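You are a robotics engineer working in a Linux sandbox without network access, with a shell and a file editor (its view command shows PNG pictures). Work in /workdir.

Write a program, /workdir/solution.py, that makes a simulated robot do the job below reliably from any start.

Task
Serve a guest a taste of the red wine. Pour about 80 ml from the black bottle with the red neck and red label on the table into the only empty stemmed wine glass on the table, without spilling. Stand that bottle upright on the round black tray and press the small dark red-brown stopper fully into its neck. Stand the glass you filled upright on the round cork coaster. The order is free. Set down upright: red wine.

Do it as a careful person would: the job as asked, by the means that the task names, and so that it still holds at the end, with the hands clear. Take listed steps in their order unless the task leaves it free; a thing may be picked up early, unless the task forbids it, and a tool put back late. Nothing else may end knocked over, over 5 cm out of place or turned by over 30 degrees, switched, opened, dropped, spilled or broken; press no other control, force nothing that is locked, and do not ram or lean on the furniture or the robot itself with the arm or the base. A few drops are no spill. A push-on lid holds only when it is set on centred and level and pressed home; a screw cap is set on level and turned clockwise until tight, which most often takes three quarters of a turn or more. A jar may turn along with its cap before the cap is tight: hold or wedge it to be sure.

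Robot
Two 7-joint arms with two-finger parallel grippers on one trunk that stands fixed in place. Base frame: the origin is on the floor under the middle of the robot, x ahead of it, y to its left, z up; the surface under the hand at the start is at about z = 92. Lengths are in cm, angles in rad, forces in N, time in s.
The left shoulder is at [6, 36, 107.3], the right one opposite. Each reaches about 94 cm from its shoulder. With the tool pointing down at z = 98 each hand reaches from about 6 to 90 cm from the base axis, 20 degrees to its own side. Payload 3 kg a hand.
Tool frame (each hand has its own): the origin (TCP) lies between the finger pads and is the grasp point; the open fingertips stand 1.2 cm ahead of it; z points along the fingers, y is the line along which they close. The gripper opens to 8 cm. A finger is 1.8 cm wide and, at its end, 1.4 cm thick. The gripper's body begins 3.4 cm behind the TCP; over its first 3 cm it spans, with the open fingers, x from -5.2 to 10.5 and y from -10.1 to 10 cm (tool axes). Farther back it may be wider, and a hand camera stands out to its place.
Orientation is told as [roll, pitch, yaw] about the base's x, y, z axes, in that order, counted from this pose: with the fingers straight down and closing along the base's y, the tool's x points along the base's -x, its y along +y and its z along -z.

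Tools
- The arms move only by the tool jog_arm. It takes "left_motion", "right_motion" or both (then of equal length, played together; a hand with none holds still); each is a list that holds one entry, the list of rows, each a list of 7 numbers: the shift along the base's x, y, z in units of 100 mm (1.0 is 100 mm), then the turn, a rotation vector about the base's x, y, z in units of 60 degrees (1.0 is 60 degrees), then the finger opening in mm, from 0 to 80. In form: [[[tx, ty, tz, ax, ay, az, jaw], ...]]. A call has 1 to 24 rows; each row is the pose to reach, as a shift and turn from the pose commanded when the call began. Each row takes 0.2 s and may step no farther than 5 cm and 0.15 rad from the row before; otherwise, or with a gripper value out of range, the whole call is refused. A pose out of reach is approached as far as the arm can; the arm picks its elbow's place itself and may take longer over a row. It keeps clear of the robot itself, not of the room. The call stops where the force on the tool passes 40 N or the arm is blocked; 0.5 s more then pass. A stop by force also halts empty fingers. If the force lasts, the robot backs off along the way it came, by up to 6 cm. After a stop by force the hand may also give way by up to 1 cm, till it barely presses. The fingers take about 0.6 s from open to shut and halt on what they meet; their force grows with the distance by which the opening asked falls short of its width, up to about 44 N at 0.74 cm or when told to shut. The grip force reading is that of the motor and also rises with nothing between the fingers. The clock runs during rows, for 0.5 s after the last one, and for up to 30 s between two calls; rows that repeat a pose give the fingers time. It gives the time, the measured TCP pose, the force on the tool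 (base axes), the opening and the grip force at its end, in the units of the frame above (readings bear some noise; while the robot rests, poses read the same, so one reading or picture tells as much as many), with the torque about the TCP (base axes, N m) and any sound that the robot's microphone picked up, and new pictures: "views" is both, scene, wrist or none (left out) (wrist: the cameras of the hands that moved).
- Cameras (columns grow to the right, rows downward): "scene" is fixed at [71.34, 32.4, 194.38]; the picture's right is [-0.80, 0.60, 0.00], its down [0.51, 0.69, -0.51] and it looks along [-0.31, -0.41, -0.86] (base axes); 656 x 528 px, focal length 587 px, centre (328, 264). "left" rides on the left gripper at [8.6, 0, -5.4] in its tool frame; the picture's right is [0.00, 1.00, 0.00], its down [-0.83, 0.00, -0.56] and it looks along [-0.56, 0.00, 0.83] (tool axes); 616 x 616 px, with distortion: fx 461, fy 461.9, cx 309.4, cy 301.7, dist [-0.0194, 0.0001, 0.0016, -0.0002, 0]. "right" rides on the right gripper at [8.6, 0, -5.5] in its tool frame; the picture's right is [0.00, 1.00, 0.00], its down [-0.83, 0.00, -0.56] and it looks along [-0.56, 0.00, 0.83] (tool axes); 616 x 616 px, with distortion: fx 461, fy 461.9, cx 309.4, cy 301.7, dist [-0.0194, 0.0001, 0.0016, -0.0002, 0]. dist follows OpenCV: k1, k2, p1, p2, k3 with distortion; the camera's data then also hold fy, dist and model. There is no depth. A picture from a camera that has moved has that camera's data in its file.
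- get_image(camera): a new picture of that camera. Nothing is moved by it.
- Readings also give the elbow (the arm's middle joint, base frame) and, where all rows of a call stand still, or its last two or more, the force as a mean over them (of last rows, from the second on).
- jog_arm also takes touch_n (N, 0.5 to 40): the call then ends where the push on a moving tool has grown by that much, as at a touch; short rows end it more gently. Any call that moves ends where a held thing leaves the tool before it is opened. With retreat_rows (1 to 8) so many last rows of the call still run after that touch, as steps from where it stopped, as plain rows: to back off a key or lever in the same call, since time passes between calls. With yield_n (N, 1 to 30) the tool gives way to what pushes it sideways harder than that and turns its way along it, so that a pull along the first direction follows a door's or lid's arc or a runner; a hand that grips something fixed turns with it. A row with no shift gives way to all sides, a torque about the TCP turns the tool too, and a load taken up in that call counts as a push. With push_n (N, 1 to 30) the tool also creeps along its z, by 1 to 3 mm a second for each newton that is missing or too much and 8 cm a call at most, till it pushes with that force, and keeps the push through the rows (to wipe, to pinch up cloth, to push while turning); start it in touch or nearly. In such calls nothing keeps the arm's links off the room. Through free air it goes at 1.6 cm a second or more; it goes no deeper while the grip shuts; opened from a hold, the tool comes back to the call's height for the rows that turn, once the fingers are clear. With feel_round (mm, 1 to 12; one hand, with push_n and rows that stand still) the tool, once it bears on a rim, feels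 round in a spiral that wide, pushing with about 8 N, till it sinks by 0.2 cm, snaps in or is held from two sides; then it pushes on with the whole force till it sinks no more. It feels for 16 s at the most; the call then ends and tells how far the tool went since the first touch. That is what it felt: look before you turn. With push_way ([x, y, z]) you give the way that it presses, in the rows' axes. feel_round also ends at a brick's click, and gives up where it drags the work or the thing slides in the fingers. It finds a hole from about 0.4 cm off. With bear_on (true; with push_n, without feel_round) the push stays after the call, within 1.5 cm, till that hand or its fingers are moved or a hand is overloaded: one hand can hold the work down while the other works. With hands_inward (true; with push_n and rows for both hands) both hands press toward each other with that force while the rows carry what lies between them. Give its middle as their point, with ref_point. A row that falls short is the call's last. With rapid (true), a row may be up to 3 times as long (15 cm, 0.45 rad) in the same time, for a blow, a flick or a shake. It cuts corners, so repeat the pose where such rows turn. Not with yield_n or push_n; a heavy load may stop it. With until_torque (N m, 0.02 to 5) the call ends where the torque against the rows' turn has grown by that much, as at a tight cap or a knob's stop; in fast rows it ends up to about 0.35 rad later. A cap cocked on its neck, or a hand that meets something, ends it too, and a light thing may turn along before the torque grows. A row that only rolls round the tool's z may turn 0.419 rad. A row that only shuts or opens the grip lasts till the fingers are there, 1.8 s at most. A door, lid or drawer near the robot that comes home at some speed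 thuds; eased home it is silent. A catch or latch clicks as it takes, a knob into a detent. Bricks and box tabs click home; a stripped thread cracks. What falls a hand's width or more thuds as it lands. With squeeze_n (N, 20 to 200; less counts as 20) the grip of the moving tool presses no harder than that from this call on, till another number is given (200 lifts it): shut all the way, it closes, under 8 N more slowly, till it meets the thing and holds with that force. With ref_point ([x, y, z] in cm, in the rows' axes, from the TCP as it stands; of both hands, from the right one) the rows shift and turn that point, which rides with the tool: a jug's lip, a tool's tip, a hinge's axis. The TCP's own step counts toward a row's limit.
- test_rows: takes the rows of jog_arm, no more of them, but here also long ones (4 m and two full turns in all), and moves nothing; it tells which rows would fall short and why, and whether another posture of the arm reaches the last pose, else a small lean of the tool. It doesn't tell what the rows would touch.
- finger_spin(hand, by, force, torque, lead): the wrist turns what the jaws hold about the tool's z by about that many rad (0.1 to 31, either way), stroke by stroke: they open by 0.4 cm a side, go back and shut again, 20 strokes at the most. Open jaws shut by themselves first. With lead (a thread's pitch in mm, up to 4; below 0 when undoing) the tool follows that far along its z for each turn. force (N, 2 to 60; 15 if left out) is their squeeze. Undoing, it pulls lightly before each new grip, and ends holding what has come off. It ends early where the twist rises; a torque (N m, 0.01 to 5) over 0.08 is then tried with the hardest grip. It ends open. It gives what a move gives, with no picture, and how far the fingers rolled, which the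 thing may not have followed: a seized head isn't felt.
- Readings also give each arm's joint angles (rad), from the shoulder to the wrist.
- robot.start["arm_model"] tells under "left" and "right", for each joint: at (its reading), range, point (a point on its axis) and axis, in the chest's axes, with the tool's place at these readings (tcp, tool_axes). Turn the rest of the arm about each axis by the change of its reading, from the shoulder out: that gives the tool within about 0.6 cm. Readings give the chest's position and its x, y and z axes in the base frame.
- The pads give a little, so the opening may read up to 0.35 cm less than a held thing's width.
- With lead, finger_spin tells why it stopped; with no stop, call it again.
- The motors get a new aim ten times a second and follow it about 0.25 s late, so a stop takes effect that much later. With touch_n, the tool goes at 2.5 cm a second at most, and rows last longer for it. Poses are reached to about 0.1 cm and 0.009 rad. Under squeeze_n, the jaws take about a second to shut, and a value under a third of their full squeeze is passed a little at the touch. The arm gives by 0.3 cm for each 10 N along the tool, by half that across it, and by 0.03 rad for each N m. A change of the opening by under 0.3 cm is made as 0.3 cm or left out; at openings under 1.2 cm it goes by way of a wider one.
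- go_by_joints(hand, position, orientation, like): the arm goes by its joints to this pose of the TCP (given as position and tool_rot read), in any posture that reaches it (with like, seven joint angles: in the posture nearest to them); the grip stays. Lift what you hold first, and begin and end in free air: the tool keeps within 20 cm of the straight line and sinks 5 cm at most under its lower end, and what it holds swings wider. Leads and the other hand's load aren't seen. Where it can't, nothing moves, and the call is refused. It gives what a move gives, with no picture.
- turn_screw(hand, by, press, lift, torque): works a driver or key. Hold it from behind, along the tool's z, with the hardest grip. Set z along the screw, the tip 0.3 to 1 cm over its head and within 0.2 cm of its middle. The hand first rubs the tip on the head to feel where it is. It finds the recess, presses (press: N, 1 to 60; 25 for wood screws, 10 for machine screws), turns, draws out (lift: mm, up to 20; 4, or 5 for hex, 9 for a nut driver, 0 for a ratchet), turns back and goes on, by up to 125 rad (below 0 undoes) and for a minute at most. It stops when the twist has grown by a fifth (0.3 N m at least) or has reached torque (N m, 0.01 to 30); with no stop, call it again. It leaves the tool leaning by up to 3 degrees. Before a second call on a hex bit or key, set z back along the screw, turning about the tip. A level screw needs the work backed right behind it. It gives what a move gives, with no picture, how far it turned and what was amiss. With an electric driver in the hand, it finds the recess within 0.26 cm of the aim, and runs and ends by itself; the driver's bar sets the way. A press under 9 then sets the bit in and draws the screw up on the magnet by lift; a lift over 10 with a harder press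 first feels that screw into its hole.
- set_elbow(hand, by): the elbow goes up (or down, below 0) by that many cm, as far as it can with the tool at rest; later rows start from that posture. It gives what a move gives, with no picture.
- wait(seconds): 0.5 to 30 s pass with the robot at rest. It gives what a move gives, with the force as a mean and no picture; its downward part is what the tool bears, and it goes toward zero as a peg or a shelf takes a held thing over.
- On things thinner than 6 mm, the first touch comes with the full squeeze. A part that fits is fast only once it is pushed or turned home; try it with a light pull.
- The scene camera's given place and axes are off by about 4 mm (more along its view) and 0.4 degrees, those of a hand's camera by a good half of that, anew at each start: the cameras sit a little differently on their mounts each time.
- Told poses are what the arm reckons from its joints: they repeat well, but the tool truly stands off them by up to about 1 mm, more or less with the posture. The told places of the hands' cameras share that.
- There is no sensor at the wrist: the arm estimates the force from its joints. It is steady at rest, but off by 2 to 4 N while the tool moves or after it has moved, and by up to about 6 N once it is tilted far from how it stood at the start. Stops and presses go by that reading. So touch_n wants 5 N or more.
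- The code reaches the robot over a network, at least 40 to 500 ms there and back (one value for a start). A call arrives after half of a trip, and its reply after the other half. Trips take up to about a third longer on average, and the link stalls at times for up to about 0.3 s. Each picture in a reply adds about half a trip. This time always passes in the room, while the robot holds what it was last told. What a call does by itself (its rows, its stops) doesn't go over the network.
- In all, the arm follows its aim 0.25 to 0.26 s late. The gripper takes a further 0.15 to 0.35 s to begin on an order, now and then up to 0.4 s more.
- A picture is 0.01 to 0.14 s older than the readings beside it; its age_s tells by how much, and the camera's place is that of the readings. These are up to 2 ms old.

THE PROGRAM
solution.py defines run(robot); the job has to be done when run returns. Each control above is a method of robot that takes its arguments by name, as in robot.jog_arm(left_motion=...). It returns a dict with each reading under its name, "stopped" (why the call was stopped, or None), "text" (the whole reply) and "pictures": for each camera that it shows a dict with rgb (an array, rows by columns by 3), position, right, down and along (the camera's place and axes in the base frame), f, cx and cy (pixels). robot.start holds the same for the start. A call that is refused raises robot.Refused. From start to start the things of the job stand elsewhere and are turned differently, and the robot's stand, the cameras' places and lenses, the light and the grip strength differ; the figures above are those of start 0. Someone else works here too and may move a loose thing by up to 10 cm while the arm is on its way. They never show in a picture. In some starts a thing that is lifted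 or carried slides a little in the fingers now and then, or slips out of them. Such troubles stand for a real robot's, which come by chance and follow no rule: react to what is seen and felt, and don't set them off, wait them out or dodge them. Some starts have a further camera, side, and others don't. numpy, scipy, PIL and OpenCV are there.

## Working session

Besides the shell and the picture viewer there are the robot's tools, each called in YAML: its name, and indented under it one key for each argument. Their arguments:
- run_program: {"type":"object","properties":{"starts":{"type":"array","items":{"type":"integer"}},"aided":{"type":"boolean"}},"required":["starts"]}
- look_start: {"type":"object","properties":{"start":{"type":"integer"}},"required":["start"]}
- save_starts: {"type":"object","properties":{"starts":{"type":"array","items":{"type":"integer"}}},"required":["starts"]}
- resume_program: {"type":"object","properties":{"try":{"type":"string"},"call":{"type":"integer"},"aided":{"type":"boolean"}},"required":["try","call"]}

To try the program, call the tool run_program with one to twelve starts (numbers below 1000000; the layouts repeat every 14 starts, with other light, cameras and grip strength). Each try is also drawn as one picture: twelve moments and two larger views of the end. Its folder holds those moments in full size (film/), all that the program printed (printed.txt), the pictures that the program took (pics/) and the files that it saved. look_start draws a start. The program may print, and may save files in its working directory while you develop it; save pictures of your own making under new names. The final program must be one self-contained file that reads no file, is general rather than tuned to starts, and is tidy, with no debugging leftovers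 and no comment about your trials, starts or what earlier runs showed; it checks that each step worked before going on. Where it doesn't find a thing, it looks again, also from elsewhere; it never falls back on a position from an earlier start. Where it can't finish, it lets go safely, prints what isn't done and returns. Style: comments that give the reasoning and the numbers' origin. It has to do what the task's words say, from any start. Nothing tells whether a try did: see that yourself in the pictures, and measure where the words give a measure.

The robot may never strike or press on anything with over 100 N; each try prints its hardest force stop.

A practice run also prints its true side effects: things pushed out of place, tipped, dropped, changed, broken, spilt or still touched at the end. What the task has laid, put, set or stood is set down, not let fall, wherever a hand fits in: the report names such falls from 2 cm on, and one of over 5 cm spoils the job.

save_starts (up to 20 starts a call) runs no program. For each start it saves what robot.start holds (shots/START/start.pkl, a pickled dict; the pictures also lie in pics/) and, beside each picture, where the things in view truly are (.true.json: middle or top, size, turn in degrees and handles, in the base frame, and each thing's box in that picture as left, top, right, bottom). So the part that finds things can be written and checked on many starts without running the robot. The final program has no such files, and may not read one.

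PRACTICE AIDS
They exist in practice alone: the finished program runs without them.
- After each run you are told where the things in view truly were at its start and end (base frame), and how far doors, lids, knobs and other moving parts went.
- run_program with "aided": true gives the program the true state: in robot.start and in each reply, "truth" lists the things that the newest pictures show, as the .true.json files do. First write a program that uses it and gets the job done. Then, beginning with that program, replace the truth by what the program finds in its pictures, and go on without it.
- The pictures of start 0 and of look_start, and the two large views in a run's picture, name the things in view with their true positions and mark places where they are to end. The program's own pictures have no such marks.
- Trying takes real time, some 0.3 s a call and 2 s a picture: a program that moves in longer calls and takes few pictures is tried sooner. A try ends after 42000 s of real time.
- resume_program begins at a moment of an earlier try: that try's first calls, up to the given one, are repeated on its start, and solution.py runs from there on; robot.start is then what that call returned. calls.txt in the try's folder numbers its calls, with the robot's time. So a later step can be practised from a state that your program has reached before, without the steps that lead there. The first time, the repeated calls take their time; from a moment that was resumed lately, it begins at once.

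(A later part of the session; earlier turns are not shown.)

View /workdir/runs/029_start47/film.png

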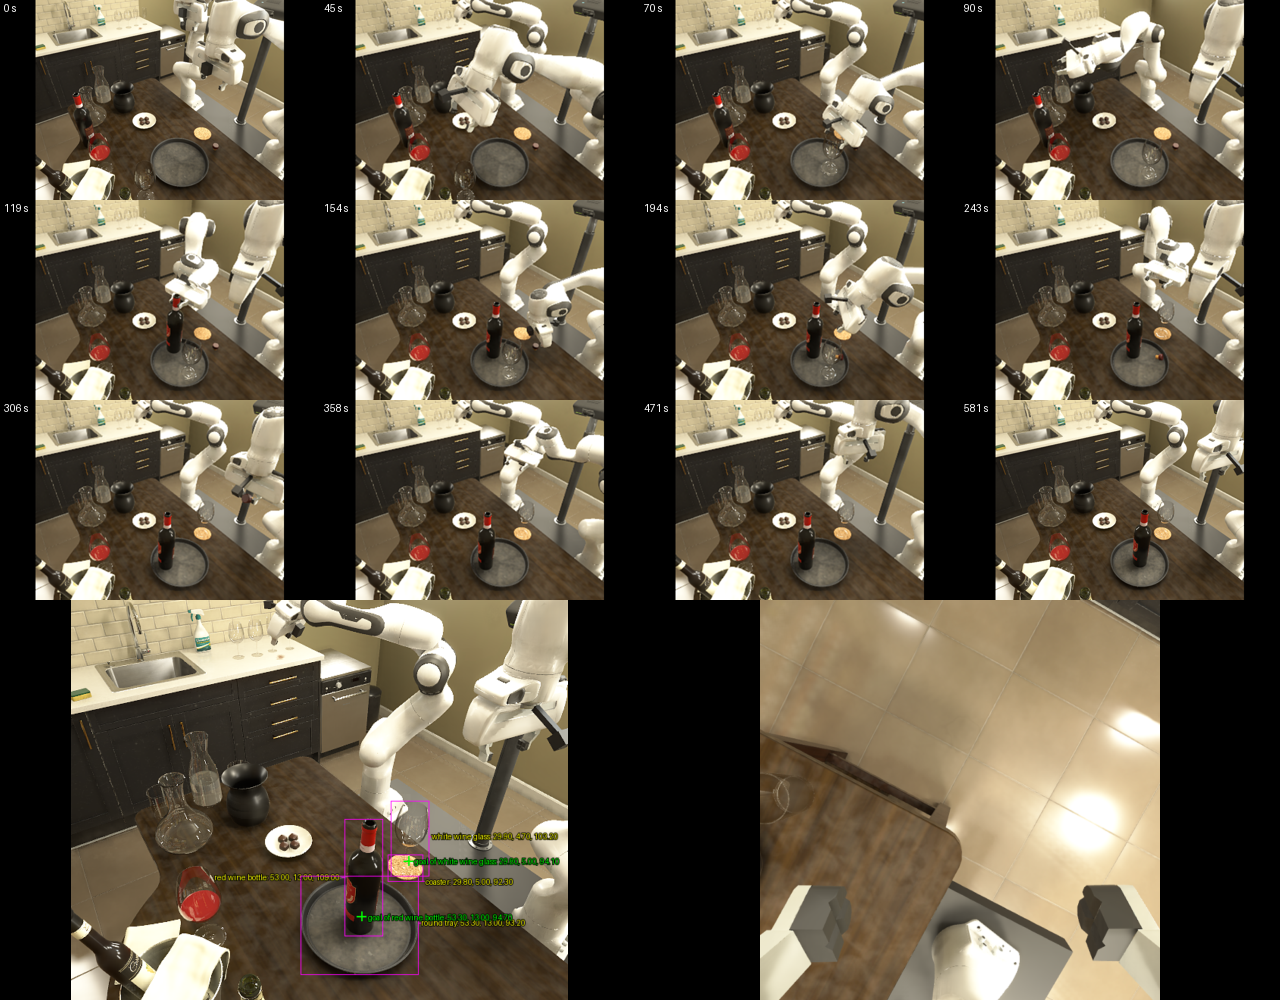

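```bash
cd /workdir/dev; ls ../runs | tail -20; ls ../runs/029_start47; grep -n -B40 -A25 "let_go" ../runs/029_start47/log.txt | cut -c1-220 | tail -120
```

```text
027_start43
027_start45
027_start47
027_start48
027_start50
027_start51
028_start42
028_start43
028_start44
028_start46
028_start47
028_start48
028_start52
028_start53
029_start44
029_start45
029_start47
029_start49
029_start50
029_start51
calls.txt
film
film.png
log.txt
pics
printed.txt
solution.py
v000.pkl
v001.pkl
v002.pkl
v003.pkl
v004.pkl
v005.pkl
v006.pkl
v007.pkl
v008.pkl
v009.pkl
v010.pkl
v011.pkl
v012.pkl
v013.pkl
v014.pkl
v015.pkl
v016.pkl
v017.pkl
v018.pkl
v019.pkl
v020.pkl
v021.pkl
v022.pkl
v023.pkl
v024.pkl
v025.pkl
v026.pkl
v027.pkl
v028.pkl
v029.pkl
v030.pkl
v031.pkl
v032.pkl
v033.pkl
v034.pkl
v035.pkl
v036.pkl
v037.pkl
v038.pkl
v039.pkl
v040.pkl
v041.pkl
v042.pkl
v043.pkl
v044.pkl
v045.pkl
v046.pkl
v047.pkl
v048.pkl
v049.pkl
v050.pkl
v051.pkl
v052.pkl
v053.pkl
v054.pkl
v055.pkl
v056.pkl
v057.pkl
v058.pkl
v059.pkl
v060.pkl
v061.pkl
v062.pkl
v063.pkl
v064.pkl
v065.pkl
v066.pkl
v067.pkl
v068.pkl
v069.pkl
v070.pkl
v071.pkl
v072.pkl
v073.pkl
v074.pkl
v075.pkl
v076.pkl
v077.pkl
v078.pkl
v079.pkl
v080.pkl
v081.pkl
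v082.pkl
v083.pkl
v084.pkl
v085.pkl
v086.pkl
v087.pkl
v088.pkl
v089.pkl
v090.pkl
v091.pkl
v092.pkl
v093.pkl
v094.pkl
v095.pkl
140- 332.2 jog_ l [ 41.86  29.9  105.8 ] q[ 0.2 -0.4 -0.   2.5 -0.   1.2 -3.1] F[0. 2. 1.] w7.98    
141-   v049 rest [ 41.64  29.95  92.    90.   350.  ] score 0.736  true [40.8 30.1 91.7 90. ]
142- 340.1 jog_ l [41.66 29.99 93.76] q[ 0.2 -0.2 -0.   2.7 -0.   0.9 -3.1] F[ 1. -0.  1.] w5.47 {'touch_n': 7}   
143- 341.8 jog_ l [41.66 29.99 93.77] q[ 0.2 -0.2 -0.   2.7 -0.   0.9 -3.1] F[ 1. -0.  1.] w3.07 {'squeeze_n': 200}   
144- 347.1 jog_ l [ 41.81  29.88 138.05] q[ 0.2 -0.3 -0.   1.6 -0.   2.1 -3.1] F[1. 1. 0.] w3.07    
145- 350.3 swing2 l ok [ 28.   -10.   138.    10.55  31.   180.  ] q[ 1.3 -0.2  0.2  1.7 -1.   1.6 -1.6] like[ 1.3 -0.2  0.2  1.7 -1.   1.6 -1.5]
146- 352.4 jog_ l [ 28.03 -10.01 129.15] q[ 1.2 -0.2  0.2  2.  -1.   1.5 -1.4] F[ 0.  0. -3.] w3.07    
147:STEP let_go 352.4 wall 20:14:49
148- 353.5 jog_ r [ 24.82 -71.31 138.  ] q[-1.  -0.7 -0.1  2.1 -0.1  1.2 -3.1] F[ 1. -1.  0.] w8.0    
149- 355.4 jog_ l [ 28.06  -9.99 129.15] q[ 2.3 -0.3 -0.7  1.9 -1.2  1.7 -1.3] F[ 0.  0. -3.] w0.0  stopped in row 1 (left hand): the held thing left the tool; the commanded pose is now the measured one clock: 355.4 left
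150- 358.5 jog_ l [ 28.03  -9.99 129.17] q[ 2.3 -0.3 -0.7  1.9 -1.2  1.7 -1.3] F[ 1. -0. -3.] w7.98    
151- 359.8 jog_ l [ 28.    -9.95 137.99] q[ 2.3 -0.2 -0.7  1.7 -1.2  1.8 -1.5] F[ 0. -0. -2.] w7.98    
152-STEP survey 359.8 wall 20:15:01
153- 364.1 swing2 l ok [ 42.14  28.6  140.     0.    70.   180.  ] q[ 0.2 -0.7  0.   1.9 -0.1  1.5 -2.9] like[ 0.2 -0.7  0.   1.9 -0.1  1.5 -2.9]
154- 367.6 swing2 r ok [ 42.14 -17.4  140.     0.    70.   180.  ] q[ 0.5 -0.5  0.1  1.8 -0.1  1.5 -2.6] like[ 0.5 -0.5  0.1  1.8 -0.1  1.5 -2.6]
155- 369.5 swing2 r ok [ 62.14 -21.4  140.     0.    54.   180.  ] q[ 0.3 -0.2  0.   1.7 -0.2  1.1 -2.8] like[ 0.3 -0.2  0.   1.7 -0.2  1.1 -2.8]
156- 372.7 swing2 r ok [ 24.78 -71.33 138.   -62.    60.   180.  ] q[-1.  -0.7 -0.1  2.1 -0.1  1.2 -3.1] like[-1.  -0.7 -0.   2.1 -0.   1.2 -3.1]
157- 374.4 swing2 l ok [ 62.14  28.6  140.     0.    54.   180.  ] q[ 0.2 -0.3 -0.   1.7 -0.1  1.  -3. ] like[ 0.1 -0.3  0.   1.7 -0.1  1.  -3. ]
158- 376.4 swing2 l ok [ 58.14   4.6  140.   -20.    54.   180.  ] q[ 0.5 -0.1  0.   1.6 -0.1  1.1 -2.9] like[ 0.6 -0.1  0.   1.6 -0.1  1.1 -2.9]
159-   v054 tray [52.92 12.98 92.  ] score 0.347  err [-0.38 -0.02  0.  ] 0.0
160-   v054 coaster [29.42  4.96 92.  ] score 0.333  err [-0.38 -0.04  0.  ] 0.0
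161-   v054 stopper [ 22.22 -12.74  92.  ] score 0.001 NOT FOUND err [-18.58 -42.84   0.3 ] 90.0
162- 385.7 swing2 l ok [ 34.7    8.88 142.     0.    90.   109.39] q[ 0.8 -0.3 -0.   1.5 -0.   2.  -1.1] like[ 0.8 -0.3 -0.1  1.5 -0.   2.  -1.1]
163-   v055 stopper [19.   -3.85 92.  ] score 0.061 NOT FOUND err [-21.8  -33.95   0.3 ] 90.0
164-   v055 rest [ 17.92  -4.57  92.    67.   190.  ] score 0.143 NOT FOUND true [40.8 30.1 91.7 90. ]
165-TROUBLE the stopper wasn't found
166:STEP let_go 386.9 wall 20:15:49
167- 388.9 jog_ r [ 24.81 -71.33 138.02] q[-1.  -0.7 -0.1  2.1 -0.1  1.2 -3.1] F[ 1. -1. -1.] w8.0    
168- 389.9 jog_ l [ 34.71   8.86 142.  ] q[ 0.8 -0.3 -0.   1.5 -0.   2.  -1.1] F[ 1.  0. -1.] w7.98    
169-STEP survey 389.9 wall 20:15:53
170- 392.9 swing2 l ok [ 44.96  18.09 140.     0.    70.   180.  ] q[ 0.4 -0.5  0.1  1.8 -0.1  1.5 -2.7] like[ 0.4 -0.5  0.1  1.8 -0.1  1.5 -2.7]
171- 396.1 swing2 r ok [ 44.96 -27.91 140.     0.    70.   180.  ] q[ 0.2 -0.6  0.   1.9 -0.1  1.5 -2.9] like[ 0.2 -0.6  0.   1.9 -0.1  1.5 -2.9]
172- 397.9 swing2 r ok [ 64.96 -31.91 140.     0.    54.   180.  ] q[ 0.1 -0.2 -0.   1.7 -0.1  1.  -3. ] like[ 0.1 -0.2 -0.   1.7 -0.1  1.  -3. ]
173- 400.9 swing2 r ok [ 24.78 -71.33 138.   -62.    60.   180.  ] q[-1.  -0.7 -0.1  2.1 -0.1  1.2 -3.1] like[-1.  -0.7 -0.   2.1 -0.   1.2 -3.1]
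174- 402.4 swing2 l ok [ 64.96  18.09 140.     0.    54.   180.  ] q[ 0.4 -0.1 -0.   1.5 -0.2  1.1 -2.7] like[ 0.4 -0.1 -0.   1.5 -0.2  1.1 -2.7]
175- 404.2 swing2 l ok [ 60.96  -5.91 140.   -20.    54.   180.  ] q[ 0.7  0.2  0.1  1.2 -0.2  1.2 -2.8] like[ 0.7  0.2  0.   1.2 -0.2  1.2 -2.8]
176-   v060 tray [52.97 12.98 92.  ] score 0.338  err [-0.33 -0.02  0.  ] 0.0
177-   v060 coaster [29.5   5.11 92.  ] score 0.302  err [-0.3   0.11  0.  ] 0.0
178-   v060 stopper [24.1   0.13 92.  ] score 0.001 NOT FOUND err [-16.7  -29.97   0.3 ] 90.0
179- 412.6 swing2 l ok [ 34.7    8.88 142.     0.    90.   109.39] q[ 0.8 -0.3 -0.   1.5 -0.   2.  -1.1] like[ 0.8 -0.3 -0.1  1.5 -0.   2.  -1.1]
180-   v061 stopper [19.04 -3.78 92.  ] score 0.065 NOT FOUND err [-21.76 -33.88   0.3 ] 90.0
181-   v061 rest [ 17.98  -4.47  92.    67.   190.  ] score 0.161 NOT FOUND true [40.8 30.1 91.7 90. ]
182-TROUBLE the stopper wasn't found
183:STEP let_go 413.8 wall 20:16:37
184- 415.7 jog_ r [ 24.8  -71.31 138.05] q[-1.  -0.7 -0.1  2.1 -0.1  1.2 -3.1] F[-0. -1.  1.] w8.0    
185- 416.8 jog_ l [ 34.75   8.87 142.02] q[ 0.8 -0.3 -0.   1.5 -0.   2.  -1.1] F[ 1. -0. -0.] w7.98    
186-STEP survey 416.8 wall 20:16:40
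187- 420.1 swing2 l ok [ 51.2  27.  140.    0.   70.  180. ] q[ 0.2 -0.4 -0.   1.7 -0.1  1.5 -2.9] like[ 0.2 -0.4  0.   1.7 -0.1  1.5 -2.9]
188- 423.7 swing2 r ok [ 51.2 -19.  140.    0.   70.  180. ] q[ 0.4 -0.3  0.   1.7 -0.1  1.5 -2.7] like[ 0.4 -0.3  0.   1.7 -0.1  1.5 -2.7]
189- 425.7 swing2 r ok [ 71.2 -23.  140.    0.   54.  180. ] q[ 0.3  0.1 -0.1  1.4 -0.1  1.1 -2.9] like[ 0.2  0.1  0.   1.4 -0.2  1.1 -2.9]
190- 428.9 swing2 r ok [ 24.78 -71.33 138.   -62.    60.   180.  ] q[-1.  -0.7 -0.1  2.1 -0.1  1.2 -3.1] like[-1.  -0.7 -0.   2.1 -0.   1.2 -3.1]
191- 430.6 swing2 l ok [ 71.2  27.  140.    0.   54.  180. ] q[ 0.2  0.  -0.1  1.4 -0.1  1.1 -3. ] like[ 0.2  0.   0.   1.4 -0.1  1.1 -3. ]
192- 432.5 swing2 l ok [ 67.2   3.  140.  -20.   54.  180. ] q[ 0.4  0.2  0.1  1.2 -0.1  1.1 -2.9] like[ 0.5  0.2  0.   1.2 -0.1  1.1 -3. ]
193-   v066 tray [52.96 12.94 92.  ] score 0.334  err [-0.34 -0.06  0.  ] 0.0
194-   v066 coaster [29.84  5.22 92.  ] score 0.247  err [0.04 0.22 0.  ] 0.0
195-   v066 stopper [34.79  3.78 92.  ] score 0.000 NOT FOUND err [ -6.01 -26.32   0.3 ] 90.0
196- 441.3 swing2 l ok [ 34.7    8.88 142.     0.    90.   109.39] q[ 0.8 -0.3 -0.   1.5 -0.   2.  -1.1] like[ 0.8 -0.3 -0.1  1.5 -0.   2.  -1.1]
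197-   v067 stopper [19.   -3.89 92.  ] score 0.064 NOT FOUND err [-21.8  -33.99   0.3 ] 90.0
198-   v067 rest [ 17.96  -4.65  92.    67.   190.  ] score 0.176 NOT FOUND true [40.8 30.1 91.7 90. ]
199-TROUBLE the stopper wasn't found
200:STEP let_go 442.5 wall 20:17:26
201- 444.4 jog_ r [ 24.78 -71.32 138.02] q[-1.  -0.7 -0.1  2.1 -0.1  1.2 -3.1] F[-0. -2. -1.] w8.0    
202- 445.5 jog_ l [ 34.71   8.85 141.99] q[ 0.8 -0.3 -0.   1.5 -0.   2.  -1.1] F[ 2.  0. -0.] w7.98    
203-STEP survey 445.5 wall 20:17:29
204- 448.7 swing2 l ok [ 40.36  26.05 140.     0.    70.   180.  ] q[ 0.3 -0.7  0.   1.9 -0.1  1.6 -2.8] like[ 0.3 -0.7  0.   1.9 -0.1  1.5 -2.8]
205- 452.2 swing2 r ok [ 40.36 -19.95 140.     0.    70.   180.  ] q[ 0.4 -0.6  0.1  1.9 -0.1  1.5 -2.7] like[ 0.4 -0.6  0.1  1.9 -0.1  1.5 -2.7]
206- 454.1 swing2 r ok [ 60.36 -23.95 140.     0.    54.   180.  ] q[ 0.2 -0.3  0.   1.8 -0.2  1.1 -2.9] like[ 0.2 -0.3  0.   1.8 -0.2  1.1 -2.9]
207- 457.2 swing2 r ok [ 24.78 -71.33 138.   -62.    60.   180.  ] q[-1.  -0.7 -0.1  2.1 -0.1  1.2 -3.1] like[-1.  -0.7 -0.   2.1 -0.   1.2 -3.1]
208- 459.0 swing2 l ok [ 60.36  26.05 140.     0.    54.   180.  ] q[ 0.2 -0.3  0.   1.8 -0.1  1.1 -2.9] like[ 0.2 -0.3  0.   1.8 -0.1  1.1 -2.9]
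209- 461.6 swing2 l ok [ 56.36   2.05 140.   -20.    54.   180.  ] q[ 0.6 -0.1  0.1  1.6 -0.2  1.1 -2.8] like[ 0.6 -0.1  0.   1.6 -0.2  1.1 -2.8]
210-   v072 tray [52.98 12.91 92.  ] score 0.349  err [-0.32 -0.09  0.  ] 0.0
211-   v072 coaster [29.47  4.93 92.  ] score 0.347  err [-0.33 -0.07  0.  ] 0.0
212-   v072 stopper [ 21.77 -13.6   92.  ] score 0.003 NOT FOUND err [-19.03 -43.7    0.3 ] 90.0
213- 471.4 swing2 l ok [ 34.7    8.88 142.     0.    90.   109.39] q[ 0.8 -0.3 -0.   1.5 -0.   2.  -1.1] like[ 0.8 -0.3 -0.1  1.5 -0.   2.  -1.1]
214-   v073 stopper [19.12 -3.75 92.  ] score 0.065 NOT FOUND err [-21.68 -33.85   0.3 ] 90.0
215-   v073 rest [ 18.03  -4.55  92.    67.   190.  ] score 0.201 NOT FOUND true [40.8 30.1 91.7 90. ]
216-TROUBLE the stopper wasn't found
217:STEP let_go 472.6 wall 20:18:14
218- 474.5 jog_ r [ 24.79 -71.34 137.99] q[-1.  -0.7 -0.1  2.1 -0.1  1.2 -3.1] F[ 0. -0. -0.] w8.0    
219- 475.6 jog_ l [ 34.71   8.92 142.05] q[ 0.8 -0.3 -0.   1.5 -0.   2.  -1.1] F[ 1. -0.  0.] w7.98    
220-STEP survey 475.6 wall 20:18:18
221- 478.7 swing2 l ok [ 48.05  18.36 140.     0.    70.   180.  ] q[ 0.4 -0.4  0.   1.7 -0.1  1.5 -2.7] like[ 0.4 -0.4  0.   1.7 -0.1  1.5 -2.7]
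222- 481.9 swing2 r ok [ 48.05 -27.64 140.     0.    70.   180.  ] q[ 0.2 -0.5  0.   1.8 -0.1  1.5 -2.9] like[ 0.2 -0.5  0.   1.8 -0.1  1.5 -2.9]
223- 483.7 swing2 r ok [ 68.05 -31.64 140.     0.    54.   180.  ] q[ 0.1 -0.1 -0.   1.6 -0.1  1.  -3. ] like[ 0.1 -0.1 -0.   1.6 -0.1  1.  -3. ]
224- 486.7 swing2 r ok [ 24.78 -71.33 138.   -62.    60.   180.  ] q[-1.  -0.7 -0.1  2.1 -0.1  1.2 -3.1] like[-1.  -0.7 -0.   2.1 -0.   1.2 -3.1]
225- 488.3 swing2 l ok [ 68.05  18.36 140.     0.    54.   180.  ] q[ 0.3  0.  -0.   1.4 -0.2  1.1 -2.8] like[ 0.3  0.   0.   1.4 -0.2  1.1 -2.8]
226- 490.1 swing2 l ok [ 64.05  -5.64 140.   -20.    54.   180.  ] q[ 0.6  0.3  0.1  1.1 -0.2  1.2 -2.8] like[ 0.7  0.3  0.   1.1 -0.2  1.2 -2.8]
227-   v078 tray [52.98 13.02 92.  ] score 0.315  err [-0.32  0.02  0.  ] 0.0
228-   v078 coaster [29.5   5.07 92.  ] score 0.253  err [-0.3   0.07  0.  ] 0.0
229-   v078 stopper [24.08 -1.4  92.  ] score 0.001 NOT FOUND err [-16.72 -31.5    0.3 ] 90.0
230- 498.3 swing2 l ok [ 34.7    8.88 142.     0.    90.   109.39] q[ 0.8 -0.3 -0.   1.5 -0.   2.  -1.1] like[ 0.8 -0.3 -0.1  1.5 -0.   2.  -1.1]
231-   v079 stopper [19.06 -3.83 92.  ] score 0.062 NOT FOUND err [-21.74 -33.93   0.3 ] 90.0
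232-   v079 rest [ 18.    -4.59  92.    67.   190.  ] score 0.190 NOT FOUND true [40.8 30.1 91.7 90. ]
233-TROUBLE the stopper wasn't found
234:STEP let_go 499.5 wall 20:19:00
235- 501.5 jog_ r [ 24.78 -71.34 137.97] q[-1.  -0.7 -0.1  2.1 -0.1  1.2 -3.1] F[ 1. -2. -0.] w8.0    
236- 502.6 jog_ l [ 34.7    8.88 142.03] q[ 0.8 -0.3 -0.   1.5 -0.   2.  -1.1] F[ 1. -1. -0.] w7.98    
237-STEP survey 502.6 wall 20:19:04
238- 506.0 swing2 l ok [ 49.   29.2 140.    0.   70.  180. ] q[ 0.2 -0.5 -0.   1.8 -0.1  1.5 -3. ] like[ 0.2 -0.5  0.   1.8 -0.1  1.5 -3. ]
239- 509.4 swing2 r ok [ 49.  -16.8 140.    0.   70.  180. ] q[ 0.4 -0.3  0.1  1.7 -0.1  1.5 -2.7] like[ 0.4 -0.4  0.   1.7 -0.1  1.5 -2.7]
240- 512.0 swing2 r ok [ 69.  -20.8 140.    0.   54.  180. ] q[ 0.3  0.  -0.   1.4 -0.2  1.1 -2.8] like[ 0.3  0.   0.   1.4 -0.2  1.1 -2.8]
241- 516.0 swing2 r ok [ 24.78 -71.33 138.   -62.    60.   180.  ] q[-1.  -0.7 -0.1  2.1 -0.1  1.2 -3.1] like[-1.  -0.7 -0.   2.1 -0.   1.2 -3.1]
242- 517.6 swing2 l ok [ 69.   29.2 140.    0.   54.  180. ] q[ 0.2 -0.  -0.1  1.5 -0.1  1.1 -3. ] like[ 0.1 -0.   0.   1.5 -0.1  1.1 -3. ]
243- 519.5 swing2 l ok [ 65.    5.2 140.  -20.   54.  180. ] q[ 0.4  0.1  0.1  1.4 -0.1  1.1 -3. ] like[ 0.5  0.1  0.   1.4 -0.1  1.1 -3. ]
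244-   v084 tray [52.93 12.92 92.  ] score 0.297  err [-0.37 -0.08  0.  ] 0.0
245-   v084 coaster [29.29  4.83 92.  ] score 0.246  err [-0.51 -0.17  0.  ] 0.0
246-   v084 bottle [59.7  10.28 92.4 ] score 0.022  err [ 0.   -0.02  0.  ] 0.0
247-   v084 glass [38.97 13.88 92.  ] score 0.004 NOT FOUND err [ 9.07  9.18 -0.6 ] 0.0
248- 531.9 swing2 l ok [ 32.6   24.46 142.     0.    90.    97.65] q[ 0.4 -0.6 -0.   1.7 -0.   2.  -1.3] like[ 0.4 -0.6 -0.   1.7 -0.   2.  -1.3]
249-   v085 glass [29.94  4.6  92.6 ] score 0.070  err [ 0.04 -0.1   0.  ] 0.0
250-STEP deliver 533.1 wall 20:19:58
251- 536.2 swing2 l ok [ 46.48  31.85 142.     0.    90.    71.19] q[ 0.2 -0.3 -0.1  1.4 -0.   2.  -1.1] like[ 0.2 -0.3 -0.1  1.4 -0.   2.  -1.1]
252- 542.0 swing2 r ok [ 46.93   7.85 138.    10.76  15.   180.  ] q[ 0.9 -0.3  0.   2.  -1.3  0.7 -1.7] like[ 0.9 -0.3  0.   2.  -1.3  0.7 -1.6]
253-   v087 bottle [59.86 10.32 92.4 ] score 0.218  err [0.16 0.02 0.  ] 0.0
254- 545.5 jog_ r [ 47.07   7.83 130.83] q[ 0.9 -0.3  0.1  2.1 -1.5  0.7 -1.4] F[ 1. -2.  1.] w8.0    
255-   v088 bottle [59.83 10.34 92.4 ] score 0.219  err [0.13 0.04 0.  ] 0.0
256- 549.5 jog_ r [ 55.89   9.62 121.92] q[ 0.8  0.   0.   2.  -1.7  0.6 -1.2] F[-2. -1.  1.] w8.0    
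257-   v089 bottle [59.83 10.25 92.4 ] score 0.181  err [ 0.13 -0.05  0.  ] 0.0
258- 554.2 jog_ r [ 59.84  10.26 121.87] q[ 0.7  0.1  0.   1.9 -1.7  0.6 -1.2] F[-2. -3.  1.] w8.0 {'touch_n': 7}   
259- 556.1 jog_ r [ 59.81  10.26 121.9 ] q[ 0.7  0.1  0.   1.9 -1.7  0.6 -1.2] F[2. 1. 1.] w2.94 {'squeeze_n': 200}   
```

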